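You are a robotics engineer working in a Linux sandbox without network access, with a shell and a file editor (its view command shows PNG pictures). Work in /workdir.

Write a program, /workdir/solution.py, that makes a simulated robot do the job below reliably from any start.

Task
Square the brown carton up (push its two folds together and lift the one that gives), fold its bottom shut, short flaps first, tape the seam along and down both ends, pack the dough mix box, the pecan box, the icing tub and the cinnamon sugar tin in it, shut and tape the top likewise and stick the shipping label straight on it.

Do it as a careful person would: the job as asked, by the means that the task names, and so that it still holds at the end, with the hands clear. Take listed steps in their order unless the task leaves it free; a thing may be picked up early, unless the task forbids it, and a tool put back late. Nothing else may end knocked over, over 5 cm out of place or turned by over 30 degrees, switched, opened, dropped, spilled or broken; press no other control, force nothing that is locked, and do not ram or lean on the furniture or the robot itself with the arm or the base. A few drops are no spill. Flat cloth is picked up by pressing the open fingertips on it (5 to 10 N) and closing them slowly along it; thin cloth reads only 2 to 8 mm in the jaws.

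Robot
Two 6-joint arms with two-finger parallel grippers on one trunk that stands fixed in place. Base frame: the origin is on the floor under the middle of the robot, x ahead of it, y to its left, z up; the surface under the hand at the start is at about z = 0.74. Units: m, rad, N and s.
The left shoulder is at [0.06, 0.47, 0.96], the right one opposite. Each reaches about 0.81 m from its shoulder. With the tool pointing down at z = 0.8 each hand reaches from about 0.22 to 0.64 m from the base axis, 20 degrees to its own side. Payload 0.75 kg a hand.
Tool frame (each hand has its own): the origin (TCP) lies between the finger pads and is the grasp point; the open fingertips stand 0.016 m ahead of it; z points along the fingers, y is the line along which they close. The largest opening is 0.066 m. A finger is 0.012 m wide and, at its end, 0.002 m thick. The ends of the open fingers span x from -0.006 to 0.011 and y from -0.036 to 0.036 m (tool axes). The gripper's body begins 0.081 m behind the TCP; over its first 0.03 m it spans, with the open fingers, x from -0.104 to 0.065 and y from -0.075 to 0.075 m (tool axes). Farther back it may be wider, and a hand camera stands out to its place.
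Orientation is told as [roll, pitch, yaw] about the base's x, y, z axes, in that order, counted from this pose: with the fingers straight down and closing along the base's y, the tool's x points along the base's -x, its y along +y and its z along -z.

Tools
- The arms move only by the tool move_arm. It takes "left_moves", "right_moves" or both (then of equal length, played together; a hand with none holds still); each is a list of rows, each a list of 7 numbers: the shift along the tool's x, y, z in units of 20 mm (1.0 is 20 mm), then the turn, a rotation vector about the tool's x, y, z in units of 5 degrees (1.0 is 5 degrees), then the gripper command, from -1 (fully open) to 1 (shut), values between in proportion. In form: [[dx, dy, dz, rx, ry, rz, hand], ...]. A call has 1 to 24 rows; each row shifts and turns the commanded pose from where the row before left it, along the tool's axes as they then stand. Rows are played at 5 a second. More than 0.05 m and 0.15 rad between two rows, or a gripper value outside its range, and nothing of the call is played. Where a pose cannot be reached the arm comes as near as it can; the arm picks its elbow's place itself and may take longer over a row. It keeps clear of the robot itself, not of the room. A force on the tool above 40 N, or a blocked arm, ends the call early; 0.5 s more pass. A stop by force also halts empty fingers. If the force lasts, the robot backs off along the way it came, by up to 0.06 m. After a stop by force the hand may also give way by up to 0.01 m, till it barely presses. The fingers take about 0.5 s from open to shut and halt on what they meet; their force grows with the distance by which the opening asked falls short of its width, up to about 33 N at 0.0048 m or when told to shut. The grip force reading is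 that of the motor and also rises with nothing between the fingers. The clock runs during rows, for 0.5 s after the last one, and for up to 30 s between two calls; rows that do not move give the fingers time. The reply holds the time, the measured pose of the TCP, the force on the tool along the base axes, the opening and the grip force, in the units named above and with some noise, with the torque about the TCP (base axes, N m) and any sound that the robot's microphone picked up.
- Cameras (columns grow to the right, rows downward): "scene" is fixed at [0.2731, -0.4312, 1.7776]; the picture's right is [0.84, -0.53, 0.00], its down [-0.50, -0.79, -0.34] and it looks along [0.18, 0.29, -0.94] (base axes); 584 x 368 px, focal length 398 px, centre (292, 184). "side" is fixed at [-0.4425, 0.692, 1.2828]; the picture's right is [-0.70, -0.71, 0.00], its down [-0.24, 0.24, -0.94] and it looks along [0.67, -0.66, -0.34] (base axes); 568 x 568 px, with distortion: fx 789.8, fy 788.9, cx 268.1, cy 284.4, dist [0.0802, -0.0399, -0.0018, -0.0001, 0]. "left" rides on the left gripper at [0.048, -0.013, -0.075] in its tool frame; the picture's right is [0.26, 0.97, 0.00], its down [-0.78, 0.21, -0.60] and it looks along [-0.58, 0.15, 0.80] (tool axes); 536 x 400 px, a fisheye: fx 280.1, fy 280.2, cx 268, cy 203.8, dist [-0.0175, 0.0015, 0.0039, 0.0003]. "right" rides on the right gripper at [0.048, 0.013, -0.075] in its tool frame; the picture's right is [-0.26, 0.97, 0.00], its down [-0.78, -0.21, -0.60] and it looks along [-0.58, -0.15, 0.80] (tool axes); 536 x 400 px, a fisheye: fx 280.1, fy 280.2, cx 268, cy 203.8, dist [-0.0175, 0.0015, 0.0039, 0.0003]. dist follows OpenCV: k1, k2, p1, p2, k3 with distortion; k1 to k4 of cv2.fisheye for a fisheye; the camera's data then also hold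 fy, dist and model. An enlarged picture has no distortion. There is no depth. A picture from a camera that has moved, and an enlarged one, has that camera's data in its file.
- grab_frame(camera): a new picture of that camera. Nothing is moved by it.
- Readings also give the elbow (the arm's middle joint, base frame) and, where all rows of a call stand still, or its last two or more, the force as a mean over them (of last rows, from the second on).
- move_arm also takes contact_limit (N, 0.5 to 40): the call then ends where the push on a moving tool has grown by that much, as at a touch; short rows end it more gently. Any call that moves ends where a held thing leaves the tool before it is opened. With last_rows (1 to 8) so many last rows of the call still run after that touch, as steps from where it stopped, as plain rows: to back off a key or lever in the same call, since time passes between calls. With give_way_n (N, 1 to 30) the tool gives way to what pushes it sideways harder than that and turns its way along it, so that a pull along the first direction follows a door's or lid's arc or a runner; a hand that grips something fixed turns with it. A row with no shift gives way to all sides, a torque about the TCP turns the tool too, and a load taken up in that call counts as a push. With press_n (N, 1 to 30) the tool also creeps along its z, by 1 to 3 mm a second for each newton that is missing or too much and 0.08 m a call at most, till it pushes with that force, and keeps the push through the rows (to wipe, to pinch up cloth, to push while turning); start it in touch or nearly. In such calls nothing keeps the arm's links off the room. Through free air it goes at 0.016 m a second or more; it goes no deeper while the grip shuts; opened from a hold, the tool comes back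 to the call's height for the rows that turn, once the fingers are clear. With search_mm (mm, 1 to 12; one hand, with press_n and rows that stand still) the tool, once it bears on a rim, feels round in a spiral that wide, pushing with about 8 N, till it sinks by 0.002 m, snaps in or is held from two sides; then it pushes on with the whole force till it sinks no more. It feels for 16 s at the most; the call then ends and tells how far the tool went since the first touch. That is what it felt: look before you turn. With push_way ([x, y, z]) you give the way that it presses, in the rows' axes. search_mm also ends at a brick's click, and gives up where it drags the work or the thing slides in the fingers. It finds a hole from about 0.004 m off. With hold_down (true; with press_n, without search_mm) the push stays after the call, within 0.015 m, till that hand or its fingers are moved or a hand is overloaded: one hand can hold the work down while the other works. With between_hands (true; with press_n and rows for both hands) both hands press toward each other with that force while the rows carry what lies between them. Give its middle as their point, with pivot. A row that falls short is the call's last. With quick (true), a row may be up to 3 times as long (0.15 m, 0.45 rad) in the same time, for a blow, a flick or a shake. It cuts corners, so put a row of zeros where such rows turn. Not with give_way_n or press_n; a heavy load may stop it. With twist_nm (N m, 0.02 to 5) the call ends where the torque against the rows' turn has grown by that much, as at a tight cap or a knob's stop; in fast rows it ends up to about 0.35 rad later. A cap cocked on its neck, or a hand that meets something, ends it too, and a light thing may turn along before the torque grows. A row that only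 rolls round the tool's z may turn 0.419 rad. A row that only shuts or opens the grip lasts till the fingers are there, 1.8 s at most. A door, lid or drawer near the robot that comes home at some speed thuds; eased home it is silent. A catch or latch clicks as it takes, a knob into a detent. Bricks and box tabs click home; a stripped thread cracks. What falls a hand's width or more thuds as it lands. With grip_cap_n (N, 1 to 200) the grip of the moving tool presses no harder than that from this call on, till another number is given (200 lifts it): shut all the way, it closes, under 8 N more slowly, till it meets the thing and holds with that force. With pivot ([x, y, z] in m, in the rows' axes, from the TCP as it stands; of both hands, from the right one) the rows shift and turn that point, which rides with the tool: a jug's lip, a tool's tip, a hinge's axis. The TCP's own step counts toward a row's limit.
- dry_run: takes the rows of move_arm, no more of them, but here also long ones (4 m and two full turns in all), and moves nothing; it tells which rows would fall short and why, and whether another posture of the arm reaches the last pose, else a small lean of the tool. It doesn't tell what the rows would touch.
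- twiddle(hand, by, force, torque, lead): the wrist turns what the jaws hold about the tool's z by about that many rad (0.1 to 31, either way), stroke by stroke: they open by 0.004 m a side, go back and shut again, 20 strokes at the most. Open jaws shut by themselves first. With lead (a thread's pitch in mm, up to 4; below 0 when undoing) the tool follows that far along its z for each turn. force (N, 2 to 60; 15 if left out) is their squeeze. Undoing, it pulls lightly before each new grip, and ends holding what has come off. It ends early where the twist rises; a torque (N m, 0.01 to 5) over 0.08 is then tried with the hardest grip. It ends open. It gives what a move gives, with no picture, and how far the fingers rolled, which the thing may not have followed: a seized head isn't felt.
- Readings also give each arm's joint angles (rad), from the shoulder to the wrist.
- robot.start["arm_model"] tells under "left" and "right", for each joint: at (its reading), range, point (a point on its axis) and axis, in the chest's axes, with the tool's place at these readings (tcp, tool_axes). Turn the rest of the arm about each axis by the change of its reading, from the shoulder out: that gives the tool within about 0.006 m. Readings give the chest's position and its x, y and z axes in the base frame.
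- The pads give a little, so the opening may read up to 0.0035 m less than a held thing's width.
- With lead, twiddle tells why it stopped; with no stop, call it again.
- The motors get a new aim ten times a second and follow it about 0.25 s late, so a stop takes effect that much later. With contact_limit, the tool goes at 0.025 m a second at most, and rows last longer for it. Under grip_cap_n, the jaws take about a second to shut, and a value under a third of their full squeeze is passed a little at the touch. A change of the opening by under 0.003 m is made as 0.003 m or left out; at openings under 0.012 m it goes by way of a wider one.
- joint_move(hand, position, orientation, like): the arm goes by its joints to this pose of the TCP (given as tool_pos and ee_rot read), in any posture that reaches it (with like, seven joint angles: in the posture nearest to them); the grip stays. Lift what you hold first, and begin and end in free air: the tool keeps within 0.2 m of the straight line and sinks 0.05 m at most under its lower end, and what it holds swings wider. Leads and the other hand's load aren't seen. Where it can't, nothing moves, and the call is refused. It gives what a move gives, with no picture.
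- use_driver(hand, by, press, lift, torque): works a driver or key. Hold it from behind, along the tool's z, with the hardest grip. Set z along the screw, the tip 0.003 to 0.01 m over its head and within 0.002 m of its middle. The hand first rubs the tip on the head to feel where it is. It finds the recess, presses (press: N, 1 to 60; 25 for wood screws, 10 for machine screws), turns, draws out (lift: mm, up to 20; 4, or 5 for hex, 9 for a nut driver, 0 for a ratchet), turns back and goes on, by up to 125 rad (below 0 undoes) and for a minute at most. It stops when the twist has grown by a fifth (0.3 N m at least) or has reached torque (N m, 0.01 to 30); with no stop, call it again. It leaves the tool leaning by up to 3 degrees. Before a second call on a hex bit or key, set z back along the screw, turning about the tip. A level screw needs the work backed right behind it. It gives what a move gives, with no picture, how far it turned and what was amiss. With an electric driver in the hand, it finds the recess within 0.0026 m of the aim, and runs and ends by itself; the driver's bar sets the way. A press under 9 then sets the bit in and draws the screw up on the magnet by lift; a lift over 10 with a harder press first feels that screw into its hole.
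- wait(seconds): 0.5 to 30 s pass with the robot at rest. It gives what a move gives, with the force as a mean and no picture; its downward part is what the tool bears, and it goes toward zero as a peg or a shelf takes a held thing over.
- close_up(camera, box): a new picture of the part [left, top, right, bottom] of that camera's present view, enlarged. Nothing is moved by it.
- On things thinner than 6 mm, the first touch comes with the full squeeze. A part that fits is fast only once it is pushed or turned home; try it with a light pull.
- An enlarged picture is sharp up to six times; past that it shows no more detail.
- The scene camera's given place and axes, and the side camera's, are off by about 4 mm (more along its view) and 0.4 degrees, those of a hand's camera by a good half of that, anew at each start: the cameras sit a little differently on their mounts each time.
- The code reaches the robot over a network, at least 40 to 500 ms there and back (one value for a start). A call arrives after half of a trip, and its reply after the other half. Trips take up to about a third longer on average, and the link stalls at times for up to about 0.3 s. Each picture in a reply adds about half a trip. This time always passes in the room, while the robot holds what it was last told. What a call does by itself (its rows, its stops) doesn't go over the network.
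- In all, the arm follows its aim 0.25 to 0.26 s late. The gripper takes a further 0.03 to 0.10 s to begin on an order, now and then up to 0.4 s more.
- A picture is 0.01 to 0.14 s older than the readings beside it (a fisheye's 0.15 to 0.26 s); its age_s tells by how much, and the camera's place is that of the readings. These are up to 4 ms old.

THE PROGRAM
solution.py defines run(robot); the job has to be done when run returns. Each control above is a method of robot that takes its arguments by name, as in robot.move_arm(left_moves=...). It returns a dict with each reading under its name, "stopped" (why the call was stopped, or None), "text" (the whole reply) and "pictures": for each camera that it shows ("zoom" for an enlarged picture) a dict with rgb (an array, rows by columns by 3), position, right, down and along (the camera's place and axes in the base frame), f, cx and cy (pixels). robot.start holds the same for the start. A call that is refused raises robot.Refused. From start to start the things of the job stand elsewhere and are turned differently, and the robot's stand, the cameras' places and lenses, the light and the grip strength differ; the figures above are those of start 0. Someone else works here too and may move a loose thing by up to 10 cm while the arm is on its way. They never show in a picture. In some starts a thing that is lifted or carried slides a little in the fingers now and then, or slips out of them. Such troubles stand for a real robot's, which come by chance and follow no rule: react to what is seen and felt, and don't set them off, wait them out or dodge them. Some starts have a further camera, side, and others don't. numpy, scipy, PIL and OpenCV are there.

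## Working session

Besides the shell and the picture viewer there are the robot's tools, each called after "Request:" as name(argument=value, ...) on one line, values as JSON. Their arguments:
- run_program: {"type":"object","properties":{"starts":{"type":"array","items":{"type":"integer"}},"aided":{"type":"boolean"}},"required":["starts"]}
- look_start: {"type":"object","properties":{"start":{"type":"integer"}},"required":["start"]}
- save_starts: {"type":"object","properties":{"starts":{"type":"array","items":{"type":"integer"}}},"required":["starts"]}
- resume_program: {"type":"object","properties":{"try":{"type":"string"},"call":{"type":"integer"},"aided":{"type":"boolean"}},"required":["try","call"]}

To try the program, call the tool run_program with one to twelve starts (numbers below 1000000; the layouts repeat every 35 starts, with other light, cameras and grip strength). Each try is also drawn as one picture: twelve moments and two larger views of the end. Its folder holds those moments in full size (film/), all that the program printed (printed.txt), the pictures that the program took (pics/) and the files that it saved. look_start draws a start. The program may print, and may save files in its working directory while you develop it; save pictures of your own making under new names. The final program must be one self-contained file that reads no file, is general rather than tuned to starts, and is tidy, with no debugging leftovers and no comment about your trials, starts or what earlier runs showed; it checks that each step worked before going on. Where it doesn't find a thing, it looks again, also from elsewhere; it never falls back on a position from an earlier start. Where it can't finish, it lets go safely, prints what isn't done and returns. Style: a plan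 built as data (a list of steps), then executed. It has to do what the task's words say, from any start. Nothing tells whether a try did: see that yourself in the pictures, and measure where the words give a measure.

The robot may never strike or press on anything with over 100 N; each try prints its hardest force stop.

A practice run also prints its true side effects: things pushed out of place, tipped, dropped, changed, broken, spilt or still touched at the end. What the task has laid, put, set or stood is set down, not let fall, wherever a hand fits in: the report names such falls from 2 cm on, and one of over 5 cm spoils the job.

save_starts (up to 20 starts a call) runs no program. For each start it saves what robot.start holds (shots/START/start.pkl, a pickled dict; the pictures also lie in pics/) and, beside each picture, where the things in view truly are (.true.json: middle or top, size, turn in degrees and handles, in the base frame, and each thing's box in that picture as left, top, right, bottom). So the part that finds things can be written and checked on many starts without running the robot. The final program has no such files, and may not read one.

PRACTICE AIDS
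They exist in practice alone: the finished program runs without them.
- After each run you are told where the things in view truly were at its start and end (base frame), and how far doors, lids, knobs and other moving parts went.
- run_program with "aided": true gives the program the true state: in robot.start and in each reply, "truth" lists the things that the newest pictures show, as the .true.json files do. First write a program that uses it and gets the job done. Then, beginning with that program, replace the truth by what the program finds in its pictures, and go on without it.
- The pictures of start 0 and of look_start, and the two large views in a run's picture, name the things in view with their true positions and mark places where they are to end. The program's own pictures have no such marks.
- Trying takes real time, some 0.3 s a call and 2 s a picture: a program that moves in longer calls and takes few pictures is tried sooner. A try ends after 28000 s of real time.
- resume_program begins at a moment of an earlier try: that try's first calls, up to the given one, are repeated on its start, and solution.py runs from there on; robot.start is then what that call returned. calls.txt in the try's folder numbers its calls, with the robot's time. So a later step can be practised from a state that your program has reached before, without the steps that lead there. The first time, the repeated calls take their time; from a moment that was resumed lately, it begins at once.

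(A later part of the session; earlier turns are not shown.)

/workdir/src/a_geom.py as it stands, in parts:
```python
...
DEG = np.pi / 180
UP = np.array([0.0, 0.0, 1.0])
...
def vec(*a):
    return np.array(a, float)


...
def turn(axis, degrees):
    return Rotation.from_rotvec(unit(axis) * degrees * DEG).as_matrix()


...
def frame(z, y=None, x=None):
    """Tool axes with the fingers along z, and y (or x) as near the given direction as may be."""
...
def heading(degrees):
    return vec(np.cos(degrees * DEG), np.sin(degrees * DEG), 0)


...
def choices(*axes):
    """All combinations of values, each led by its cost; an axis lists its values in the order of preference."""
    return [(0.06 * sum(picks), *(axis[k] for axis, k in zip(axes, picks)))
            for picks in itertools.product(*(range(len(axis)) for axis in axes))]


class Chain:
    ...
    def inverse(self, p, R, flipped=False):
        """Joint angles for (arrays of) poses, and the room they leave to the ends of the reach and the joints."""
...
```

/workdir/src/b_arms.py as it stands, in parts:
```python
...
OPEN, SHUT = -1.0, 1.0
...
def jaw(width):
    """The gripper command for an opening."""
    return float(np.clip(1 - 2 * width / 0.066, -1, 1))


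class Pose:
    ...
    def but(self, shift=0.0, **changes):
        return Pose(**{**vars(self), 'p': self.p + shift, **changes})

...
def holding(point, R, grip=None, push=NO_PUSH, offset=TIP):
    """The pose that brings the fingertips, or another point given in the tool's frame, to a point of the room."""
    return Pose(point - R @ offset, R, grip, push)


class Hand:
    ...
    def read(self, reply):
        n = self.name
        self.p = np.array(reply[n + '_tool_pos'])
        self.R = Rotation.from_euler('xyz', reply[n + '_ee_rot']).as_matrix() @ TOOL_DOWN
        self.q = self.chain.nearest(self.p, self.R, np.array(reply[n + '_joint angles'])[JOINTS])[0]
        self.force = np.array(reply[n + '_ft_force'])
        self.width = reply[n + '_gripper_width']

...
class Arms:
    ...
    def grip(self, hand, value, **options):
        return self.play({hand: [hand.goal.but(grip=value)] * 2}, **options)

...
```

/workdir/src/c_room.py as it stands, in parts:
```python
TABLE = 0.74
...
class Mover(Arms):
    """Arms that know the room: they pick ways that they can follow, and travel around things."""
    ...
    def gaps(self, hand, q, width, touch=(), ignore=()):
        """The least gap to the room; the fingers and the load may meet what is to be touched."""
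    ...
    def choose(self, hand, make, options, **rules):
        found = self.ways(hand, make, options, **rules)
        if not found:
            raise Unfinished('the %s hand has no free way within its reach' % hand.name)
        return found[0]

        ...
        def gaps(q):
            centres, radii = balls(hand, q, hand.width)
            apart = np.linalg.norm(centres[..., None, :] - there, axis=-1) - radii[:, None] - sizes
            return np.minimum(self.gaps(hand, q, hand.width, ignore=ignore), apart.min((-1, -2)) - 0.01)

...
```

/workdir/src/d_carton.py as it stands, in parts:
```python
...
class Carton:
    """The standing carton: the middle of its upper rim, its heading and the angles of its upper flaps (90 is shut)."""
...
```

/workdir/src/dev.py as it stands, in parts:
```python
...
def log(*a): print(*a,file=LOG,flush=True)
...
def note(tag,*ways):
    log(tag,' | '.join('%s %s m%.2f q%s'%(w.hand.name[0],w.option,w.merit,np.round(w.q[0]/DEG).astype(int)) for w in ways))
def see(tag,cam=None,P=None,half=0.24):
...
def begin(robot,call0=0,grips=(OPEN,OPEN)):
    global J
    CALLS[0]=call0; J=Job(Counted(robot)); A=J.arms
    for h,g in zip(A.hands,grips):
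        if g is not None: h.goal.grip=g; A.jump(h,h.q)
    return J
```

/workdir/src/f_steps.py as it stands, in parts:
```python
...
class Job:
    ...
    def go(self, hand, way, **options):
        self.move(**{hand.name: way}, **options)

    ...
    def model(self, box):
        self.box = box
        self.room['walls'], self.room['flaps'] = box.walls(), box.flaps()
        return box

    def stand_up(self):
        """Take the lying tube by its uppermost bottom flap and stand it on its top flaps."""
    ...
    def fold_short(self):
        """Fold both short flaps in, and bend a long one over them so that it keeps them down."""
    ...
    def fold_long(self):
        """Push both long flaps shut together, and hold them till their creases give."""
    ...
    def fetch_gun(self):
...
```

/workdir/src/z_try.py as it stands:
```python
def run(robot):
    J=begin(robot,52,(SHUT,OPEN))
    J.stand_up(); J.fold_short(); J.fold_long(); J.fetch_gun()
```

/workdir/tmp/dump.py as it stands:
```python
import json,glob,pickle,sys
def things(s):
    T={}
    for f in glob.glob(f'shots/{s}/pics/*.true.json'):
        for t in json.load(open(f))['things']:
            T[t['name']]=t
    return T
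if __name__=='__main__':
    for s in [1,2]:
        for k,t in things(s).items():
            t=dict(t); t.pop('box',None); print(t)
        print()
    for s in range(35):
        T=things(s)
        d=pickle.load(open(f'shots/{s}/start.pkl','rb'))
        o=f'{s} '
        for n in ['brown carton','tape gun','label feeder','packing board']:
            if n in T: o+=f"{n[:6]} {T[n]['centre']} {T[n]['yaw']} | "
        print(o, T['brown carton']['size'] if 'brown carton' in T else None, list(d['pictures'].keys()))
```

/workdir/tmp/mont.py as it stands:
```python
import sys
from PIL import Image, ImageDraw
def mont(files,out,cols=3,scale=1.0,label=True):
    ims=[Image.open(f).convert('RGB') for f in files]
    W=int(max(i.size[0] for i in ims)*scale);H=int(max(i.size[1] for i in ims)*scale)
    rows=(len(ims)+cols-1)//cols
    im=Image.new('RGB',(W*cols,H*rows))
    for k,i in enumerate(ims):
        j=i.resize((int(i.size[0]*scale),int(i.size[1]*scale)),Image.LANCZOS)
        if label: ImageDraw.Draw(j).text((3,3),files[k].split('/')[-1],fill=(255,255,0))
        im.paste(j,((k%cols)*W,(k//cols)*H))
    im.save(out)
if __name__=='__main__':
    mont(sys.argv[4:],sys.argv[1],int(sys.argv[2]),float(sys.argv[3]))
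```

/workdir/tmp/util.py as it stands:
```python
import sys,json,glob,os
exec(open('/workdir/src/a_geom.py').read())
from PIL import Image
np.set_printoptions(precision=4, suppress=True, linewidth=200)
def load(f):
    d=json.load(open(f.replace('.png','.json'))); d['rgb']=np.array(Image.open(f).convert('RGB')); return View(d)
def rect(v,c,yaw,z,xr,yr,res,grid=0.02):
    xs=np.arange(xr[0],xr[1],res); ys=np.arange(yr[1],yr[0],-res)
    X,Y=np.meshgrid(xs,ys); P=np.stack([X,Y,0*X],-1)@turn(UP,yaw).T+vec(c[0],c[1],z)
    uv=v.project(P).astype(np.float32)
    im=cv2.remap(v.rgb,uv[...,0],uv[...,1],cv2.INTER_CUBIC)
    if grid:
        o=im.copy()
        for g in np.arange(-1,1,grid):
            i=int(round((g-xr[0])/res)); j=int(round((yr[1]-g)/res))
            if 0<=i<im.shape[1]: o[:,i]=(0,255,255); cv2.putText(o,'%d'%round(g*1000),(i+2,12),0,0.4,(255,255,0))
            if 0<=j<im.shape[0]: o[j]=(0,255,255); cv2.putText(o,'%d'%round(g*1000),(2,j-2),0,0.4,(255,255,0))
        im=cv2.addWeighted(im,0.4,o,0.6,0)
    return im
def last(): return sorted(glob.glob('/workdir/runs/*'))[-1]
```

```bash
cd /workdir && cat src/c_room.py src/d_carton.py src/f_steps.py src/dev.py tmp/b.sh tmp/sh2.sh tmp/t4.py
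```

```text
TABLE = 0.74
FINGER_BALLS = np.array([(0, 1, 15, 1), (9, 1, 15, 1), (-1, 4, 2, 4), (9, 4, 2, 4), (-4, 7, -12, 7), (9, 7, -12, 7),
                         (-8, 10, -28, 10), (10, 10, -28, 10), (-11, 13, -45, 13), (11, 13, -45, 13),
                         (-11, 13, -66, 13), (11, 13, -66, 13)]) / 1000
BODY_BALLS = np.array([(x, y, -90, 14) for x in (-17, 17) for y in (-62, -37, -12, 12, 37, 62)]
                      + [(52, 17, -82, 17), (-90, 0, -118, 28), (-55, 0, -120, 22)]
                      + [(0, 0, z, 38) for z in (-130, -165, -200)]) / 1000
BODY = 6 + len(BODY_BALLS)


class Block:
    """A box-shaped piece of the room."""

    def __init__(self, centre, size, R=np.eye(3)):
        self.centre, self.half, self.R = np.array(centre, float), np.array(size, float) / 2, R

    def distance(self, points):
        d = np.abs((points - self.centre) @ self.R) - self.half
        return np.linalg.norm(np.maximum(d, 0), axis=-1) + np.minimum(d.max(-1), 0)


def balls(hand, q, width):
    """Centres and radii of balls that fill the forearm, the hand's body, the fingers and the load, in this order."""
    p, R, wrist, elbow = hand.chain.forward(q)
    finger = FINGER_BALLS + vec(0, width / 2, 0, 0)
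    own = np.vstack([BODY_BALLS * vec(1, -hand.side, 1, 1), finger, finger * vec(1, -1, 1, 1), hand.load])
    along = np.linspace(0.15, 1, 6)[:, None]
    centres = np.concatenate([wrist[..., None, :] + along * (elbow - wrist)[..., None, :],
                              p[..., None, :] + own[:, :3] @ np.swapaxes(R, -1, -2)], -2)
    return centres, np.concatenate([np.full(6, 0.04), own[:, 3]])


def route(free, start, goal, low, high):
    """Postures that lead from start to goal by free straight legs, found by growing two trees."""
    chance = np.random.default_rng(1)
    trees = [[start]], [[goal]]
    found = [start, goal] if free(start, goal) else None
    for k in range(1500):
        if found:
            break
        mine, others = trees[k % 2], trees[1 - k % 2]
        aim = np.clip(start + (goal - start) * chance.random() + chance.normal(0, 0.25 + k / 600, 6), low, high)
        base = min(mine, key=lambda way: np.abs(way[-1] - aim).sum())
        aim = base[-1] + (aim - base[-1]) * chance.uniform(0.3, 1)
        if abs(aim[4]) > 0.15 and free(base[-1], aim):
            mine.append(base + [aim])
            meet = min(others, key=lambda way: np.abs(way[-1] - aim).sum())
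            if free(aim, meet[-1]):
                found = (mine[-1] + meet[::-1])[::1 - 2 * (k % 2)]
    if not found:
        return None
    way, k = [], 0
    while k < len(found) - 1:
        k = next(j for j in range(len(found) - 1, k, -1) if j == k + 1 or free(found[k], found[j]))
        way.append(found[k])
    return way


class Way:
    """Poses of one hand that it can go through, with the choice that gave them and their joint angles."""

    def __init__(self, hand, option, poses, q, merit):
        self.hand, self.option, self.poses, self.q, self.merit = hand, option, poses, q, merit


class Mover(Arms):
    """Arms that know the room: they pick ways that they can follow, and travel around things."""

    def __init__(self, robot):
        super().__init__(robot)
        self.room = {'table': [Block((0.7, 0, TABLE - 0.1), (1.1, 3, 0.2))],
                     'stand': [Block((-0.13, 0, 0.73), (0.6, 1.5, 0.2))]}

    def other(self, hand):
        return self.left if hand is self.right else self.right

    def gaps(self, hand, q, width, touch=(), ignore=()):
        """The least gap to the room; the fingers and the load may meet what is to be touched."""
        centres, radii = balls(hand, q, width)
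        base = Block(hand.chain.shoulder - 0.05 * UP, (0.16, 0.16, 0.24))
        gaps = [(base.distance(centres[..., 6:, :]) - radii[6:]).min(-1)]
        for name, blocks in self.room.items():
            n = BODY if name in touch else None
            gaps += [(b.distance(centres[..., :n, :]) - radii[:n]).min(-1) for b in blocks if name not in ignore]
        return np.min(gaps, axis=0)

    def ways(self, hand, make, options, touch=(), ignore=(), width=0.066, gap=0.02):
        """The ways that the hand can follow, best first. Each option is a cost followed by arguments for make."""
        paths = [make(*option[1:]) for option in options]
        p, R = (np.array([[getattr(pose, k) for pose in path] for path in paths]) for k in 'pR')
        found = []
        for flipped in (False, True):
            q, room = hand.chain.inverse(p.reshape(-1, 3), R.reshape(-1, 3, 3), flipped)
            q, room = q.reshape(len(paths), -1, 6), room.reshape(len(paths), -1)
            ease = np.minimum(room - 0.07, np.abs(q[..., 4]) - 0.2).min(1) / 0.2
            smooth = np.abs(np.diff(q, axis=1)).max((1, 2), initial=0) < 1.0
            for k in np.flatnonzero((ease > 0) & smooth):
                clear = self.gaps(hand, q[k], width, touch, ignore).min() / gap
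                cost = options[k][0] + 0.02 * np.abs(q[k, 0] - hand.q).max() + 0.05 * flipped
                if clear > 0:
                    found.append(Way(hand, options[k][1:], paths[k], q[k], min(ease[k], 1) + min(clear, 1) - cost))
        return sorted(found, key=lambda way: -way.merit)

    def choose(self, hand, make, options, **rules):
        found = self.ways(hand, make, options, **rules)
        if not found:
            raise Unfinished('the %s hand has no free way within its reach' % hand.name)
        return found[0]

    def travel(self, hand, goal, ignore=()):
        """Go to a posture by the joints, clear of the room and of the other arm."""
        other = self.other(hand)
        there, sizes = balls(other, other.q, other.width)

        def gaps(q):
            centres, radii = balls(hand, q, hand.width)
            apart = np.linalg.norm(centres[..., None, :] - there, axis=-1) - radii[:, None] - sizes
            return np.minimum(self.gaps(hand, q, hand.width, ignore=ignore), apart.min((-1, -2)) - 0.01)

        ends = np.array([hand.q, goal])
        at_ends = gaps(ends) - 0.004

        def free(a, b):
            q = np.linspace(a, b, 3 + int(np.abs(b - a) @ vec(20, 20, 15, 8, 8, 6)))
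            needed = (at_ends + 0.04 * np.abs(q[:, None] - ends)[..., :3].max(-1)).min(-1)
            return np.all(gaps(q) > np.minimum(needed, 0.035))

        way = route(free, hand.q, goal, hand.chain.low + 0.1, hand.chain.high - 0.1)
        if way is None:
            raise Unfinished('the %s arm finds no free route' % hand.name)
        for a, b in zip([hand.q] + way, way):
            for q in np.linspace(a, b, 2 + int(np.abs(b - a) @ vec(0.6, 0.6, 0.6, 0.3, 0.3, 0.2)))[1:]:
                if abs(q[4]) > 0.12 or np.allclose(q, goal):
                    self.jump(hand, q)

    def enter(self, *ways):
        """Take up the first pose of each way."""
        for way in ways:
            if way.poses[0].grip not in (None, way.hand.goal.grip):
                self.grip(way.hand, way.poses[0].grip)
            self.travel(way.hand, way.q[0])


HALF_LONG, HALF_WIDE, WALL, FLAP = 0.122, 0.087, 0.111, 0.085
LEFT, RIGHT, FAR, NEAR = SIDES = (1, 0), (-1, 0), (0, 1), (0, -1)


class Carton:
    """The standing carton: the middle of its upper rim, its heading and the angles of its upper flaps (90 is shut)."""

    def __init__(self, centre, facing, angles=(0, 0, 0, 0)):
        self.c, self.facing, self.angles = np.array(centre, float), facing, dict(zip(SIDES, angles))
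        self.v, self.u = heading(facing), heading(facing + 90)
        self.R = np.column_stack([self.v, self.u, UP])

    def at(self, along, across=0.0, up=0.0):
        return self.c + along * self.u + across * self.v + up * UP

    def out(self, side):
        return side[0] * self.u + side[1] * self.v

    def flap(self, side, angle):
        """The middle of a flap's hinge, the direction from there to its edge, and its outer normal."""
        out, cos, sin = self.out(side), np.cos(angle * DEG), np.sin(angle * DEG)
        hinge = self.at(side[0] * HALF_LONG, side[1] * HALF_WIDE, -0.004 * abs(side[0]))
        return hinge, UP * cos - out * sin, out * cos + UP * sin

    def on(self, side, angle, radius, off=0.002):
        hinge, along, normal = self.flap(side, angle)
        return hinge + radius * along + off * normal

    def walls(self):
        height = self.c[2] - TABLE
        return [Block(self.at(a * HALF_LONG, b * HALF_WIDE, -height / 2),
                      (0.178 if a else 0.004, 0.248 if b else 0.004, height), self.R) for a, b in SIDES]

    def flaps(self):
        blocks = []
        for side, angle in self.angles.items():
            hinge, along, normal = self.flap(side, angle)
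            blocks.append(Block(hinge + FLAP / 2 * along, (FLAP, 0.162 if side[0] else 0.24, 0.004),
                                np.column_stack([along, np.cross(normal, along), normal])))
        return blocks


FACING = 46
GUN_GRIP, GUN_ROLLER, GUN_SLANT = vec(-0.040, -0.017, 0), vec(0.142, -0.051, 0), 44
GUN_BALLS = np.array([(11, 8, 0, 29), (62, 8, 0, 29), (36, 34, 0, 29), (36, -18, 0, 29), (100, -28, 0, 26),
                      (136, -43, 0, 24), (-90, -17, 0, 17), (-138, -17, 0, 17)]) / 1000


def gun_grasp(slant):
    """The tool's axes in the tape gun's, for fingers that slant toward the roller."""
    return frame(vec(np.sin(slant * DEG), 0, -np.cos(slant * DEG)), x=vec(1, 0, 0))


class Job:
    """The steps of the job."""

    def __init__(self, robot):
        self.arms = Mover(robot)
        self.left, self.right = self.arms.hands
        self.eyes = Eyes(self.arms)
        self.room = self.arms.room

    def move(self, *arguments, **options):
        stopped = self.arms.move(*arguments, **options)
        if stopped:
            raise Unfinished('a move was stopped: ' + stopped)

    def go(self, hand, way, **options):
        self.move(**{hand.name: way}, **options)

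    def park(self, *hands):
        for hand in hands:
            self.arms.travel(hand, vec(25 * hand.side, -35, 125, 0, 80, 0) * DEG)

    def model(self, box):
        self.box = box
        self.room['walls'], self.room['flaps'] = box.walls(), box.flaps()
        return box

    def stand_up(self):
        """Take the lying tube by its uppermost bottom flap and stand it on its top flaps."""
        arms, hand = self.arms, self.right
        self.park(self.left, self.right)
        front, facing = self.eyes.lying()
        u, v = heading(facing + 90), heading(facing)
        self.room['walls'] = [Block(front + 0.087 * UP, (0.281, 0.25, 0.178), np.column_stack([v, u, UP]))]
        place = vec(max(0.39, front[0] - 0.05), -0.17, 0)

        def path(skew, side, aside, first):
            def pose(point, pitch, swung, grip):
                R = turn(UP, swung) @ turn(u, pitch) @ frame(turn(UP, skew) @ v, y=-side * UP)
                return holding(point, R, grip)

            edge = front + aside * u - 0.098 * v + 0.175 * UP
            end = place + 0.087 * heading(FACING)
            poses = [pose(edge - 0.06 * v + 0.09 * UP, first, 0, OPEN), pose(edge - 0.055 * v + 0.02 * UP, first, 0, OPEN),
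                     pose(edge, first, 0, OPEN), pose(edge + 0.004 * v + 0.02 * UP, first, 0, SHUT)]
            for part, height, pitch, swung in ((0.2, 0.26, 42, 0), (0.4, 0.30, 60, 0), (0.6, 0.315, 80, 0.15),
                                               (0.8, 0.30, 96, 0.5), (1, 0.28, 97, 1), (1, 0.243, 92, 1)):
                point = vec(*(edge + (end - edge) * part)[:2], TABLE + height)
                poses.append(pose(point, pitch, swung * (FACING - facing), SHUT))
            return poses + [poses[-1].but(-0.055 * poses[-1].R[:, 2], grip=jaw(0.03))]

        way = arms.choose(hand, path, choices((15, 25, 5, 35, -10), (1, -1), (-0.01, -0.04), (25, 35)), ignore=('walls',))
        note('T1', way)
        arms.enter(way)
        self.go(hand, way.poses[1:3], step=0.015)
        self.go(hand, way.poses[3], step=0.005)
        arms.grip(hand, SHUT)
        see('pinch')
        for p in way.poses[4:-1]:
            self.go(hand, p, step=0.012, spin=4)
            see('tip')
        arms.grip(hand, jaw(0.03))
        self.go(hand, way.poses[-1])
        self.model(Carton(place + (TABLE + WALL + FLAP) * UP, FACING))

    def fold_short(self):
        """Fold both short flaps in, and bend a long one over them so that it keeps them down."""
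        arms, left, right = self.arms, self.left, self.right
        self.park(left, right)
        box = self.model(self.eyes.standing())
        u, v = box.u, box.v
        angles = np.linspace(0, 97, 9)

        def two_tips(lean):
            R = frame(leaning(u, lean), x=u)
            ready = holding(box.on(LEFT, 0, 0.066, 0.03), R, OPEN)
            poses = [holding(box.on(LEFT, a, 0.066), R, OPEN) for a in angles]
            return [ready.but(0.03 * UP + 0.01 * u), ready] + poses + [poses[-1].but(0.09 * u + 0.05 * UP)]

        def one_pad(lean, tilt):
            R = frame(turn(u, -tilt) @ leaning(-u, lean), x=-v)
            pad = TIP + vec(0, 0.033 * np.sign(-u @ R[:, 1]), 0)
            ready = holding(box.on(RIGHT, 0, 0.07, 0.02), R, OPEN, offset=pad)
            poses = [holding(box.on(RIGHT, a, 0.07), R, OPEN, offset=pad) for a in angles]
            wedge = holding(box.at(0, -0.005, -0.024), R, OPEN)
            return [ready.but(0.045 * UP), ready] + poses + [wedge.but(0.012 * UP), wedge, wedge.but(-0.13 * R[:, 2])]

        rules = dict(ignore=('flaps',), touch=('walls',))
        pusher = arms.choose(left, two_tips, choices((58, 52, 65, 72)), **rules)
        wedger = arms.choose(right, one_pad, choices((8,), (12, 18, 6)), **rules)
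        note('S1', pusher, wedger)
        arms.enter(wedger, pusher)
        self.move(pusher.poses[1], wedger.poses[1])
        see('beside')
        self.move(pusher.poses[2:11], wedger.poses[2:11], step=0.01)
        see('shorts')
        self.go(right, wedger.poses[11:13], step=0.005)
        self.go(left, pusher.poses[11], step=0.015)
        see('wedged')
        box.angles.update({LEFT: 100, RIGHT: 100})
        self.model(box)

        def pinch(lean, side):
            def pose(angle, back, grip):
                hinge, along, _ = box.flap(FAR, angle)
                z = -along * np.cos(lean * DEG) - u * np.sin(lean * DEG)
                return holding(hinge + 0.038 * along + 0.072 * u - back * z, frame(z, x=-side * u), grip)

            return ([pose(0, 0.09, jaw(0.05)), pose(0, 0, jaw(0.05))] + [pose(a, 0, SHUT) for a in (16, 32, 48, 66, 52, 38)]
                    + [pose(38, 0.09, jaw(0.03))])

        bender = arms.choose(left, pinch, choices((52, 58, 46, 64, 70), (1, -1)), gap=0.01, **rules)
        note('S3', bender)
        arms.enter(bender)
        self.go(left, bender.poses[1], step=0.015)
        arms.grip(left, SHUT)
        see('pinch')
        self.go(left, bender.poses[2:6], spin=4)
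        see('bent')
        self.go(left, bender.poses[6:8], spin=4)
        arms.grip(left, jaw(0.03))
        self.go(left, bender.poses[8], step=0.015)
        arms.grip(right, SHUT)
        self.go(right, wedger.poses[13].but(grip=SHUT), step=0.012)
        see('out')
        box.angles.update({LEFT: 85, RIGHT: 85, FAR: 30})
        self.model(box)

    def fold_long(self):
        """Push both long flaps shut together, and hold them till their creases give."""
        arms, left, right = self.arms, self.left, self.right
        self.park(left, right)
        box = self.model(self.eyes.standing())

        def finger(side, aside):
            def path(lean, away):
                toward = heading(box.facing + away)
                R = frame(leaning(toward, lean), x=toward)
                first = box.angles[side]
                ready = holding(box.on(side, first, 0.062, 0.025) + aside * box.u, R, SHUT)
                angles = [max(a, first) for a in np.linspace(min(box.angles[FAR], box.angles[NEAR]), 100, 9)] + [70, 40]
                return ([ready.but(0.04 * UP + 0.01 * box.out(side)), ready]
                        + [holding(box.on(side, a, 0.062, 0.003) + aside * box.u, R, SHUT) for a in angles]
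                        + [holding(box.on(side, 40, 0.062, 0.05) + aside * box.u, R, SHUT)])
            return path

        rules = dict(touch=('flaps', 'walls'), width=0.0)
        far = arms.choose(left, finger(FAR, 0.015), choices((50, 42, 58), (70, 55, 85)), **rules)
        near = arms.choose(right, finger(NEAR, -0.015), choices((35, 28, 45), (200, 220, 180)), **rules)
        note('S5', far, near)
        arms.enter(far, near)
        self.move(far.poses[1], near.poses[1])
        see('beside')
        self.move(far.poses[2:7], near.poses[2:7], step=0.01)
        see('half')
        self.move(far.poses[7:11], near.poses[7:11], step=0.01)
        see('shut')
        arms.take(arms.robot.wait(seconds=15))
        self.move(far.poses[11:], near.poses[11:], step=0.015)
        box.angles.update({FAR: 50, NEAR: 50})
        self.model(box)
        see('off')

    def fetch_gun(self):
        arms, hand = self.arms, self.right
        centre, facing = self.gun_home = self.eyes.gun()
        G = turn(UP, facing)

        def path(skew, slant):
            R = turn(UP, skew) @ G @ gun_grasp(slant)
            grasp = Pose(centre + G @ GUN_GRIP, R, jaw(0.05))
            return [grasp.but(0.07 * UP), grasp, grasp.but(0.04 * UP, grip=SHUT)]

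        way = arms.choose(hand, path, choices((0, -8, 8, -15, 15, -22, 22), (38, 32)), touch=('table',), gap=0.01)
        note('gun', way)
        arms.enter(way)
        self.go(hand, way.poses[1], step=0.01)
        arms.settle(hand)
        arms.grip(hand, SHUT)
        arms.grip(hand, SHUT)
        see('gun shut')
        self.go(hand, way.poses[2], step=0.01)
        see('gun lifted')
        self.gun_way = way
        hand.load = np.column_stack([(GUN_BALLS[:, :3] - GUN_GRIP) @ gun_grasp(GUN_SLANT), GUN_BALLS[:, 3]])
        high = way.poses[2].but(0.24 * UP)
        arms.travel(hand, hand.chain.nearest(high.p, high.R, hand.q)[0])
        see('gun high')


np.set_printoptions(precision=4, suppress=True, linewidth=200)
LOG=open('log.txt','a'); J=None; CAM='side'
def log(*a): print(*a,file=LOG,flush=True)
def truth(r,name):
    for t in r.get('truth',[]):
        if t['name']==name: return t
def brief(T):
    o=[]
    for t in T:
        n=t['name']
        if n=='brown carton': o.append(f"BOX{np.round(np.array(t['centre'])*1000).astype(int)} y{t['yaw']:.0f} t{t['tilt']}")
        elif 'now' in t and (abs(t['now'])>2.5 and 'back wall' not in n and 'right wall' not in n): o.append(''.join(w[0] if w!='back' else 'K' for w in n.split()[2:])+'=%.0f'%t['now'])
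        elif "gun" in n and (t['tilt'] or len(J.right.load)): o.append(f"GUN{np.round(np.array(t['centre'])*1000).astype(int)} y{t['yaw']:.0f} t{t['tilt']}")
    return ' '.join(sorted(o))
def note(tag,*ways):
    log(tag,' | '.join('%s %s m%.2f q%s'%(w.hand.name[0],w.option,w.merit,np.round(w.q[0]/DEG).astype(int)) for w in ways))
def see(tag,cam=None,P=None,half=0.24):
    A=J.arms; cam=cam or CAM; T=[]
    if cam:
        if cam not in A.robot.start['pictures']: cam='scene'
        V=VIEWS.get(cam) or VIEWS.setdefault(cam,A.look(cam)); P=vec(0.4,-0.17,0.92) if P is None else P
        h=half*V.f[0]/np.linalg.norm(P-V.p); c=V.project(P); H,W=V.rgb.shape[:2]; h=min(h,H/2-1); c=np.clip(c,h,vec(W,H)-h)
        T=A.robot.close_up(camera=cam,box=[float(x) for x in (*(c-h),*(c+h))]).get('truth',[])
    else: T=A.reply.get('truth',[])
    s=f"{tag} #{CALLS[0]} "
    for h in A.hands:
        if np.linalg.norm(h.p[:2]-vec(0.4,-0.2))<0.42: s+=f"|{h.name[0]} e{np.round((h.p-h.goal.p)*1000).astype(int)} F{np.round(h.force).astype(int)} w{h.width*1000:.0f} "
    log(s,A.heard,brief(T)); A.heard=''
VIEWS={}; CALLS=[0]
class Counted:
    def __init__(s,r): s.r=r; s.start=r.start; s.Refused=r.Refused
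    def __getattr__(s,n):
        def f(**k): CALLS[0]+=1; return getattr(s.r,n)(**k)
        return f
class Eyes:
    def __init__(s,A): s.A=A; s.T={}
    def grab(s,cams=('scene',)):
        s.T={t['name']:t for c in cams for t in s.A.robot.grab_frame(camera=c)['truth']}; return s.T
    def lying(s):
        t=s.grab()['brown carton']; return vec(*t['centre'][:2],TABLE),t['yaw']+90
    def standing(s):
        T=s.grab(('scene','side') if 'side' in s.A.robot.start['pictures'] else ('scene',)); t=T['brown carton']; f=(t['yaw']+90-FACING+90)%180-90+FACING; v=heading(f)
        k=[x for n,x in T.items() if n.startswith('brown carton') and 'wall' in n][0]
        c=np.array(t['centre']); sg=np.sign((np.array(k['centre'])-c)@v); c=c+sg*0.086*v; c[2]=t['foot_top_z'][1]
        B=Carton(c,f); which='bottom' if c[2]>0.9 else 'top'
        for n,x in T.items():
            if which+' flap' in n:
                d=np.array(x['centre'])-c; side=(int(np.sign(d@B.u)),0) if 'left' in n or 'right' in n else (0,int(np.sign(d@v))); B.angles[side]=x['now']
        log(' box',B.c,round(f),list(B.angles.values())); return B
    def gun(s):
        A=s.A; A.travel(A.right,A.right.chain.inverse(vec(0.38,-0.52,0.97),TOOL_DOWN)[0]); g=s.grab(('right',))['red tape gun']
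        return np.array(g['centre']),g['yaw']
def begin(robot,call0=0,grips=(OPEN,OPEN)):
    global J
    CALLS[0]=call0; J=Job(Counted(robot)); A=J.arms
    for h,g in zip(A.hands,grips):
        if g is not None: h.goal.grip=g; A.jump(h,h.q)
    return J
#!/bin/bash
# b.sh  (reads run() from stdin)
cd /workdir; cat > src/z_try.py; cat src/[a-c]_*.py src/d_carton.py src/f_*.py src/dev.py src/z_try.py > solution.py; python3 -m py_compile solution.py
#!/bin/bash
cd /workdir; d=${5:-$(ls -dt runs/* | head -1)}; date +%T; sed 's/  */ /g; s/\[ /[/g' $d/log.txt | cut -c1-220 | tail -${N:-70}
[ "$2" -gt 0 ] && python3 tmp/mont.py tmp/a.png $3 $4 $(ls $d/pics/*$1.png | tail -$2); true
for f in ('tmp/util.py','src/b_arms.py','src/c_room.py','src/d_carton.py'): exec(open(f).read())
import pickle,time
class Rb: start=pickle.load(open('shots/24/start.pkl','rb'))
A=Mover(Rb); L,R=A.left,A.right
def fam(B):
    u,v=B.u,B.v; F={}
    F['S1L']=(L,lambda T:[holding(B.on(LEFT,a,0.066),frame(leaning(u,T),x=u)) for a in (0,30,60,97)],choices((58,50,66,45,74)))
    def s1r(T,s):
        Rt=frame(turn(u,T)@leaning(-u,8),x=s*v); y=np.sign(Rt[:,1]@-u)
        return [holding(B.on(RIGHT,a,0.07),Rt,offset=vec(0.004,y*0.033,0.016)) for a in (0,30,60,97)]+[holding(B.at(0,0,-0.024),Rt),holding(B.at(0,0,-0.024)-0.13*Rt[:,2],Rt)]
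    F['S1R']=(R,s1r,choices((0,-8,8,-15),(1,-1)))
    def pin(s,side):
        def f(T,x):
            o=[]
            for b,back in ((0,0.1),(0,0),(25,0),(45,0),(65,0),(40,0.1)):
                h,d,n=B.flap(side,b); z=-d*np.cos(T*DEG)-s*u*np.sin(T*DEG)
                o.append(holding(h+0.038*d+s*0.072*u-back*z,frame(z,x=-s*x*u)))
            return o
        return f
    F['S3Lfar']=(L,pin(1,FAR),choices((52,45,60,68),(1,-1)))
    F['S3Lnear']=(L,pin(1,NEAR),choices((52,45,60,68),(1,-1)))
    def s5(side):
        def f(T,h,a0):
            t=heading(B.facing+h)
            return [holding(B.on(side,a,0.062)+a0*u,frame(leaning(t,T),x=t)) for a in (0,30,60,95)]
        return f
    F['S5Lfar']=(L,s5(FAR),choices((50,40,60),(70,50,90,30),(0.02,)))
    F['S5Rnear']=(R,s5(NEAR),choices((35,25,45,15),(180,200,160,230),(0.0,)))
    F['hold']=(L,lambda T,a:[holding(B.at(a,0,h),frame(leaning(u,T),x=u)) for h in (0.09,0.04,-0.02)],choices((50,42,58,35),(0.04,0.06)))
    F['brace']=(L,lambda T,h:[holding(B.at(0.06,0.062,z),frame(leaning(heading(B.facing+h),T),x=heading(B.facing+h))) for z in (0.05,-0.02)],choices((50,42,58),(40,50,30,60)))
    for n,H,s in (('sqL',L,1),('sqR',R,-1)):
        def f(T,k,s=s):
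            t=turn(UP,k)@(s*u)
            return [holding(vec(*B.at(s*0.124,w)[:2],z),frame(leaning(t,T),x=t)) for w,z in ((0,0.84),(0.04,0.90),(0,0.92))]
        F[n]=(H,f,choices((55,48,62,70),(0,15,-15,30,-30)))
    return F
if __name__=='__main__':
  for psi in (30,38,46,54):
    for x,y in ((0.38,-0.15),(0.38,-0.19),(0.46,-0.15),(0.46,-0.19)):
        s='psi%d %.2f %.2f '%(psi,x,y); M={}
        for z in (0.937,0.851):
            for n,(H,f,o) in fam(Carton((x,y,z),psi)).items():
                w=A.ways(H,f,o,touch=('table',)); M[n]=min(M.get(n,9),w[0].merit-1 if w else -1)
        print(s+' '.join('%s %4.1f'%k for k in M.items()))
```

```bash
cd /workdir && sed -i 's|^cd /workdir; d=|cd /workdir; rm -f tmp/a.png; d=|' tmp/sh2.sh && cat > tmp/t5.py <<'E'
for f in ('tmp/util.py','src/b_arms.py','src/c_room.py','src/d_carton.py'): exec(open(f).read())
import pickle,time
np.set_printoptions(precision=3,suppress=True,linewidth=200)
class Rb: start=pickle.load(open('shots/24/start.pkl','rb'))
A=Mover(Rb); L,hand=A.left,A.right
FACING=46
front=vec(0.38,-0.181,TABLE); facing=-3
u, v = heading(facing + 90), heading(facing)
place = vec(max(0.39, front[0] - 0.05), -0.17, 0)
def path(skew, side, aside, first):
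    def pose(point, pitch, swung, grip):
        R = turn(UP, swung) @ turn(u, pitch) @ frame(turn(UP, skew) @ v, y=-side * UP)
        return holding(point, R, grip)
    edge = front + aside * u - 0.098 * v + 0.175 * UP
    end = place + 0.087 * heading(FACING)
    poses = [pose(edge - 0.06 * v + 0.09 * UP, first, 0, OPEN), pose(edge - 0.055 * v + 0.02 * UP, first, 0, OPEN),
             pose(edge, first, 0, OPEN), pose(edge + 0.004 * v + 0.02 * UP, first, 0, SHUT)]
    for part, height, pitch, swung in ((0.2, 0.26, 42, 0), (0.4, 0.30, 60, 0), (0.6, 0.315, 80, 0.15),
                                       (0.8, 0.30, 96, 0.5), (1, 0.28, 97, 1), (1, 0.243, 92, 1)):
        point = vec(*(edge + (end - edge) * part)[:2], TABLE + height)
        poses.append(pose(point, pitch, swung * (FACING - facing), SHUT))
    return poses + [poses[-1].but(-0.055 * poses[-1].R[:, 2], grip=jaw(0.03))]
for o in ((15,1,-0.01,25),(15,-1,-0.01,25)):
  for fl in (0,1):
    print(o,fl)
    for p in path(*o):
        q,room=hand.chain.inverse(p.p,p.R,fl); print(p.p,np.round(q/DEG),'%.2f %.3f'%(room,A.gaps(hand,q,0.066)))
E
python3 tmp/t5.py; cat src_old/exp16.py
```

```text
(15, 1, -0.01, 25) 0
[ 0.207 -0.182  1.012] [ 97. -11. 136. -73.  71.  38.] 0.73 0.123
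[ 0.212 -0.182  0.942] [ 96.   0. 142. -80.  67.  55.] 0.64 0.073
[ 0.267 -0.185  0.922] [ 83.   4. 143. -93.  59.  60.] 0.61 0.057
[ 0.271 -0.186  0.942] [ 82.   0. 142. -91.  58.  55.] 0.63 0.077
[ 0.303 -0.17   1.011] [ 69. -11. 126. -57.  46.  10.] 0.91 0.165
[ 0.341 -0.154  1.054] [ 56.  -6. 104. -20.  54. -27.] 1.26 0.219
[ 0.38  -0.139  1.071] [ 44.   8.  79.   6.  75. -53.] 0.88 0.274
[ 0.418 -0.123  1.056] [ 38.  32.  46.  17. 103. -69.] 0.40 0.295
[ 0.452 -0.106  1.036] [ 38.  53.  11.  17. 123. -89.] -0.27 0.243
[ 0.451 -0.107  0.999] [ 37.  44.  35.  15. 105. -95.] 0.20 0.240
[ 0.463 -0.116  1.053] [ 36.  51.  11.  17. 121. -91.] -0.20 0.252
(15, 1, -0.01, 25) 1
[ 0.207 -0.182  1.012] [  97.  -11.  136.  107.  -71. -142.] 0.57 0.123
[ 0.212 -0.182  0.942] [  96.    0.  142.  100.  -67. -125.] 0.64 0.073
[ 0.267 -0.185  0.922] [  83.    4.  143.   87.  -59. -120.] 0.61 0.057
[ 0.271 -0.186  0.942] [  82.    0.  142.   89.  -58. -125.] 0.63 0.077
[ 0.303 -0.17   1.011] [  69.  -11.  126.  123.  -46. -170.] 0.09 0.165
[ 0.341 -0.154  1.054] [ 56.  -6. 104. 160. -54. 153.] 0.27 0.219
[ 0.38  -0.139  1.071] [  44.    8.   79. -174.  -75.  127.] 0.01 0.274
[ 0.418 -0.123  1.056] [  38.   32.   46. -163. -103.  111.] 0.03 0.295
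[ 0.452 -0.106  1.036] [  38.   53.   11. -163. -123.   91.] -0.32 0.243
[ 0.451 -0.107  0.999] [  37.   44.   35. -165. -105.   85.] 0.00 0.240
[ 0.463 -0.116  1.053] [  36.   51.   11. -163. -121.   89.] -0.28 0.252
(15, -1, -0.01, 25) 0
[ 0.208 -0.19   1.011] [  97.  -12.  138.  -73.   71. -142.] 0.58 0.061
[ 0.213 -0.19   0.941] [  96.   -1.  143.  -80.   67. -124.] 0.61 0.059
[ 0.268 -0.193  0.921] [  83.    3.  145.  -94.   59. -119.] 0.58 0.056
[ 0.272 -0.193  0.941] [  82.   -1.  144.  -92.   58. -125.] 0.60 0.066
[ 0.304 -0.178  1.01 ] [  68.  -12.  127.  -57.   45. -170.] 0.08 0.112
[ 0.342 -0.162  1.052] [ 55.  -7. 106. -20.  53. 152.] 0.40 0.185
[ 0.381 -0.147  1.069] [ 43.   7.  81.   6.  75. 126.] 0.85 0.267
[ 0.421 -0.13   1.054] [ 37.  31.  48.  16. 102. 110.] 0.41 0.295
[ 0.457 -0.112  1.034] [ 37.  54.  11.  16. 123.  90.] -0.27 0.243
[ 0.457 -0.113  0.997] [ 37.  44.  35.  15. 105.  84.] 0.19 0.241
[ 0.468 -0.121  1.051] [ 35.  52.  11.  17. 121.  88.] -0.20 0.252
(15, -1, -0.01, 25) 1
[ 0.208 -0.19   1.011] [ 97. -12. 138. 107. -71.  38.] 0.59 0.061
[ 0.213 -0.19   0.941] [ 96.  -1. 143. 100. -67.  56.] 0.61 0.059
[ 0.268 -0.193  0.921] [ 83.   3. 145.  86. -59.  61.] 0.58 0.056
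[ 0.272 -0.193  0.941] [ 82.  -1. 144.  88. -58.  55.] 0.60 0.066
[ 0.304 -0.178  1.01 ] [ 68. -12. 127. 123. -45.  10.] 0.89 0.112
[ 0.342 -0.162  1.052] [ 55.  -7. 106. 160. -53. -28.] 0.26 0.185
[ 0.381 -0.147  1.069] [  43.    7.   81. -174.  -75.  -54.] 0.02 0.267
[ 0.421 -0.13   1.054] [  37.   31.   48. -164. -102.  -70.] 0.04 0.295
[ 0.457 -0.112  1.034] [  37.   54.   11. -164. -123.  -90.] -0.32 0.243
[ 0.457 -0.113  0.997] [  37.   44.   35. -165. -105.  -96.] 0.00 0.241
[ 0.468 -0.121  1.051] [  35.   52.   11. -163. -121.  -92.] -0.28 0.252
def run(robot):
    A=Arms(robot); L,R=A.left,A.right
    A.jump(L,L.goal); A.jump(R,R.goal)
    r=snap(A,'',('scene','side')); S=View(r['pictures']['side'])
    c,u,v,g=carton(r); c[2]=0.74
    def P(a,b,w): return c+a*u+b*v+w*UP
    def pose(p,al,grip): return holding(p,turn(u,al)@frame(turn(UP,15)@v,y=-UP),vec(0.004,0,0.016),grip)
    def see(t): state(A,t+' ff=%g'%A.reply['right_finger_force']); zoom_at(A,'side',S,R.p,70)
    A.move(right=R.goal.but(vec(-0.05,0,0.08)),left=L.goal.but(vec(0,0.2,0.05)))
    p0=P(-0.01,-0.10,0.175)
    jumpf(A,R,pose(p0-0.06*v+0.12*UP,25,OPEN))
    A.move(right=[pose(p0-0.055*v+0.02*UP,25,OPEN),pose(p0,25,OPEN)],step=0.015); see('around')
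    p1=P(-0.01,-0.096,0.195)
    A.move(right=pose(p1,25,SHUT),step=0.005); A.grip(R,SHUT); see('pinch')
    p2=vec(0.45,-0.15,0.74+0.325)
    for s in (0.25,0.5,0.75,1.0):
        p=p1+(p2-p1)*s; p[2]=0.74+np.interp(s,[0,0.25,0.5,0.75,1],[0.195,0.27,0.32,0.345,0.35])
        A.move(right=pose(p,25+75*s,SHUT),step=0.012,spin=4); see('s%g'%s)
    for dx,z,al in ((0.0,0.31,100),(0.02,0.28,97),(0.04,0.262,93),(0.045,0.245,90)):
        A.move(right=pose(vec(0.45+dx,-0.15,0.74+z),al,SHUT),step=0.008,spin=4); see('down%g'%z)
    A.grip(R,jaw(0.04)); A.move(right=R.goal.but(0.08*UP)); see('off'); r=snap(A,'',('scene','side'))
```

```bash
cd /workdir && python3 - <<'E'
import re
s=open('tmp/t5.py').read()
s=s.replace("end = place + 0.087 * heading(FACING)","end = place + 0.087 * heading(FACING) + aside * heading(FACING + 90)")
s=s.replace("for o in ((15,1,-0.01,25),(15,-1,-0.01,25)):\n  for fl in (0,1):","for o in ((25,1,-0.02,25),(35,1,-0.02,25)):\n  for fl in (0,):")
open('tmp/t5.py','w').write(s)
E
python3 tmp/t5.py; python3 - <<'E'
import sys; sys.path.insert(0,'tmp')
from dump import things
import numpy as np
for s in range(35):
    T=things(s); t=T['brown carton'] if isinstance(T,dict) else None
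    print(s,np.round(t['centre'][:2],2),round(t['yaw']+90),end=' | ')
E
```

```text
(25, 1, -0.02, 25) 0
[ 0.206 -0.195  1.012] [ 96. -19. 145. -81.  63.  41.] 0.58 0.095
[ 0.211 -0.195  0.942] [ 95.  -6. 151. -92.  61.  63.] 0.47 0.072
[ 0.266 -0.198  0.922] [  79.   -1.  152. -110.   54.   72.] 0.45 0.053
[ 0.27  -0.198  0.942] [  78.   -6.  151. -107.   51.   65.] 0.47 0.073
[ 0.306 -0.183  1.011] [ 63. -18. 134. -60.  31.   9.] 0.77 0.129
[ 0.346 -0.169  1.054] [ 49. -12. 112.  -9.  42. -40.] 1.15 0.200
[ 0.389 -0.154  1.071] [ 37.   4.  87.  17.  68. -63.] 1.02 0.258
[ 0.431 -0.139  1.056] [ 32.  29.  53.  26.  98. -75.] 0.49 0.294
[ 0.468 -0.122  1.036] [ 32.  55.  11.  28. 124. -89.] -0.32 0.244
[ 0.467 -0.123  0.999] [ 32.  48.  30.  25. 109. -97.] 0.12 0.240
[ 0.485 -0.138  1.049] [ 30.  53.  11.  28. 122. -92.] -0.29 0.253
(35, 1, -0.02, 25) 0
[ 0.207 -0.198  1.012] [ 92. -26. 152. -91.  53.  45.] 0.46 0.061
[ 0.212 -0.198  0.942] [  91.  -10.  158. -109.   55.   73.] 0.35 0.047
[ 0.267 -0.201  0.922] [  72.   -3.  158. -133.   51.   86.] 0.35 0.044
[ 0.271 -0.201  0.942] [  71.   -9.  157. -130.   46.   79.] 0.37 0.044
[ 0.306 -0.186  1.01 ] [ 56. -21. 139. -66.  14.  11.] 0.68 0.099
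[ 0.347 -0.172  1.053] [ 43. -15. 118.  11.  32. -60.] 1.05 0.188
[ 0.389 -0.157  1.07 ] [ 32.   2.  94.  30.  62. -74.] 1.11 0.247
[ 0.432 -0.141  1.055] [ 28.  26.  60.  36.  94. -79.] 0.56 0.293
[ 0.47  -0.124  1.035] [ 29.  56.  11.  39. 124. -86.] -0.30 0.242
[ 0.469 -0.125  0.998] [ 29.  51.  28.  35. 111. -97.] 0.10 0.239
[ 0.493 -0.146  1.043] [ 26.  56.  11.  39. 122. -91.] -0.31 0.249
0 [ 0.46 -0.24] 0 | 1 [ 0.37 -0.14] -2 | 2 [ 0.46 -0.18] 0 | 3 [ 0.46 -0.08] 1 | 4 [ 0.44 -0.01] -1 | 5 [ 0.5  -0.12] -12 | 6 [ 0.41 -0.04] 0 | 7 [ 0.52 -0.16] -11 | 8 [ 0.47 -0.19] -14 | 9 [ 0.47 -0.15] 5 | Traceback (most recent call last):
  File "<stdin>", line 5, in <module>
KeyError: 'brown carton'
```

```bash
cd /workdir && python3 - <<'E'
s=open('src/f_steps.py').read()
a=s.index("        def path(skew, side, aside, first):"); b=s.index("        note('T1', way)")
s=s[:a]+'''        def path(skew, side, aside, first, last):
            def pose(point, pitch, swung, grip):
                R = turn(UP, swung) @ turn(u, pitch) @ frame(turn(UP, skew) @ v, y=-side * UP)
                return holding(point, R, grip)

            edge = front + aside * u - 0.098 * v + 0.175 * UP
            end = place + 0.087 * heading(FACING) + aside * heading(FACING + 90)
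            poses = [pose(edge - 0.06 * v + 0.09 * UP, first, 0, OPEN), pose(edge - 0.055 * v + 0.02 * UP, first, 0, OPEN),
                     pose(edge, first, 0, OPEN), pose(edge + 0.004 * v + 0.02 * UP, first, 0, SHUT)]
            for part, height, pitch, swung in ((0.2, 0.26, 42, 0), (0.4, 0.30, 60, 0), (0.55, 0.305, 76, 0.2),
                                               (0.75, 0.29, last, 0.6), (0.95, 0.27, last, 1), (1, 0.245, last, 1)):
                point = vec(*(edge + (end - edge) * part)[:2], TABLE + height)
                poses.append(pose(point, pitch, swung * (FACING - facing), SHUT))
            return poses + [poses[-1].but(-0.05 * poses[-1].R[:, 2], grip=jaw(0.04))]

        way = arms.choose(hand, path, choices((15, 25, 5, -10), (1, -1), (-0.01, -0.04), (25, 35), (88, 83, 78, 72)),
                          ignore=('walls',))
'''+s[b:]
s=s.replace("""        arms.grip(hand, jaw(0.03))
        self.go(hand, way.poses[-1])
        self.model(Carton(place""","""        arms.grip(hand, jaw(0.04))
        self.go(hand, way.poses[-1])
        see('stood')
        self.model(Carton(place""")
open('src/f_steps.py','w').write(s)
E
tmp/b.sh <<'E'
def run(robot):
    J=begin(robot,52,(SHUT,OPEN))
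    try: J.stand_up(); J.fold_short(); J.fold_long(); J.fetch_gun()
    except Unfinished as e: log('UNF',e)
E
```

```text
(no output)
```

Request:
resume_program(try="026_start24", call=52, aided=true)

```text
start 24: the program ran to its end; ended at 106 s after 35 calls; force stops 0; side effects: none; picture: runs/048_start24/film.png
truly, at the start (base frame, m): brown carton middle [0.382, -0.01, 0.742], turned -92.0 degrees; dough mix box middle [0.395, 0.377, 0.779], turned -72.0 degrees; brown carton inside top [0.332, -0.008, 0.828], turned -92.0 degrees; pecan box middle [0.33, 0.262, 0.771], turned -72.0 degrees; icing tub middle [0.302, 0.378, 0.774], turned -75.0 degrees; cinnamon sugar tin middle [0.424, 0.265, 0.78], turned -75.0 degrees; shipping label middle [0.524, 0.175, 0.815], turned -99.0 degrees; brown carton left wall middle [0.383, 0.026, 0.749], turned to 2.0 degrees (shut 90.0, open 0.0); brown carton left bottom flap middle [0.288, 0.029, 0.749], turned to 0.0 degrees (shut 90.0, open 0.0); brown carton front bottom flap middle [0.283, -0.006, 0.742], turned to 0.0 degrees (shut 90.0, open 0.0); packing board middle [0.361, 0.323, 0.742], turned -75.0 degrees; brown carton back wall middle [0.375, -0.179, 0.752], turned to 178.0 degrees (shut 90.0, open 0.0); brown carton back bottom flap middle [0.277, -0.176, 0.752], turned to 0.0 degrees (shut 90.0, open 0.0); brown carton left top flap middle [0.478, 0.022, 0.749], turned to 0.0 degrees (shut 90.0, open 0.0); brown carton front top flap middle [0.481, -0.013, 0.742], turned to 0.0 degrees (shut 90.0, open 0.0); brown carton back top flap middle [0.474, -0.183, 0.752], turned to 0.0 degrees (shut 90.0, open 0.0)
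truly, at the end (base frame, m): brown carton middle [0.386, -0.28, 0.881], turned -16.0 degrees; dough mix box middle [0.395, 0.377, 0.779], turned -72.0 degrees; brown carton inside top [0.41, -0.197, 0.931], turned -16.0 degrees; pecan box middle [0.33, 0.262, 0.771], turned -72.0 degrees; icing tub middle [0.302, 0.378, 0.774], turned -75.0 degrees; cinnamon sugar tin middle [0.424, 0.265, 0.78], turned -75.0 degrees; shipping label middle [0.524, 0.175, 0.815], turned -99.0 degrees; brown carton front bottom flap middle [0.386, -0.28, 0.98], turned to 0.1 degrees (shut 90.0, open 0.0); packing board middle [0.361, 0.323, 0.742], turned -75.0 degrees; red tape gun middle [0.468, -0.492, 0.769], turned -6.0 degrees; brown carton front top flap middle [0.386, -0.279, 0.783], turned to 0.9 degrees (shut 90.0, open 0.0); brown carton left bottom flap middle [0.292, -0.162, 0.976], turned to -1.4 degrees (shut 90.0, open 0.0); brown carton left wall middle [0.293, -0.162, 0.881], turned to 90.1 degrees (shut 90.0, open 0.0); brown carton right bottom flap middle [0.527, -0.231, 0.976], turned to -0.0 degrees (shut 90.0, open 0.0)
truly, parts that move: brown carton left wall turns from 90 (shut) to 0 (open) degrees: 2 at the start, 2 to 104.7 on the way, 90.1 at the end; brown carton left bottom flap turns from 90 (shut) to 0 (open) degrees: 0 at the start, -1.4 to 0 on the way, -1.4 at the end; brown carton front bottom flap turns from 90 (shut) to 0 (open) degrees: 0 at the start, 0 to 0.1 on the way, 0.1 at the end; brown carton back wall turns from 90 (shut) to 0 (open) degrees: 178 at the start, 75.3 to 178 on the way, 89.9 at the end; brown carton back bottom flap turns from 90 (shut) to 0 (open) degrees: 0 at the start, -22.5 to 1.5 on the way, 1.5 at the end; brown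 carton left top flap turns from 90 (shut) to 0 (open) degrees: 0 at the start, 0 to 1.4 on the way, 1.4 at the end; brown carton front top flap turns from 90 (shut) to 0 (open) degrees: 0 at the start, 0 to 0.9 on the way, 0.9 at the end; brown carton back top flap turns from 90 (shut) to 0 (open) degrees: 0 at the start, 0 to 0 on the way, -0 at the end
```

```bash
cd /workdir && tmp/sh2.sh zoom 24 6 0.45
```

```text
15:23:39
T1 r (15, 1, -0.01, 25, 83) m1.90 q[97 -11 136 -73 71 38]
pinch #67 |r e[2 0 1] F[0 1 -4] w4 BOX[380 -179 744] y-93 t2 Kbf=-15 lw=86
tip #69 |r e[0 -2 1] F[-1 1 -6] w3 BOX[345 -170 792] y-93 t22 Kbf=-12 lw=85
tip #71 |r e[0 -1 2] F[-4 -8 -4] w3 BOX[316 -161 834] y-93 t41 Kbf=-11 lw=85
tip #73 |r e[3 -1 7] F[-6 -5 0] w4 BOX[330 -174 838] y-86 t44 Kbf=-19 lw=90
tip #75 |r e[1 3 20] F[-9 -3 11] w5 BOX[372 -197 838] y-70 t47 Kbf=-22 lw=102
tip #77 |r e[5 2 41] F[-15 -7 18] w8 BOX[386 -192 850] y-70 t55 Kbf=-21 lw=103
tip #79 |r e[5 7 53] F[3 6 35] w14 BOX[399 -188 860] y-69 t63 lw=105
stood #82 |r e[-2 1 -1] F[-17 -11 -7] w40 BOX[386 -280 881] y-16 t90 lw=90
 box [0.4097 -0.1973 0.937 ] 74 [-1.4, -0.0, 0, 0.1]
UNF the left hand has no free way within its reach
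```

```bash
cd /workdir && python3 - <<'E'
s=open('src/f_steps.py').read()
a=s.index("            for part, height, pitch, swung in ((0.2"); b=s.index("            return poses + [poses[-1].but(-0.05 * ")
s=s[:a]+'''            for part, back, height, pitch, swung in ((0.15, 0, 0.26, 42, 0), (0.3, 0, 0.31, 60, 0), (0.45, 0, 0.335, 80, 0.1),
                                                     (0.8, 0.07, 0.325, last + 10, 0.7), (1, 0.08, 0.29, last + 6, 1),
                                                     (1, 0.04, 0.27, last + 3, 1), (1, 0, 0.243, last, 1)):
                point = vec(*(edge + (end - edge) * part)[:2], TABLE + height) - back * heading(FACING)
                poses.append(pose(point, pitch, swung * (FACING - facing), SHUT))
'''+s[b:]
s=s.replace("place = vec(max(0.39, front[0] - 0.05), -0.17, 0)","place = vec(max(0.39, front[0] - 0.08), -0.175, 0)").replace("(88, 83, 78, 72)","(88, 83, 78)")
open('src/f_steps.py','w').write(s)
E
tmp/b.sh < src/z_try.py; cat src/z_try.py | wc -l
```

```text
0
```

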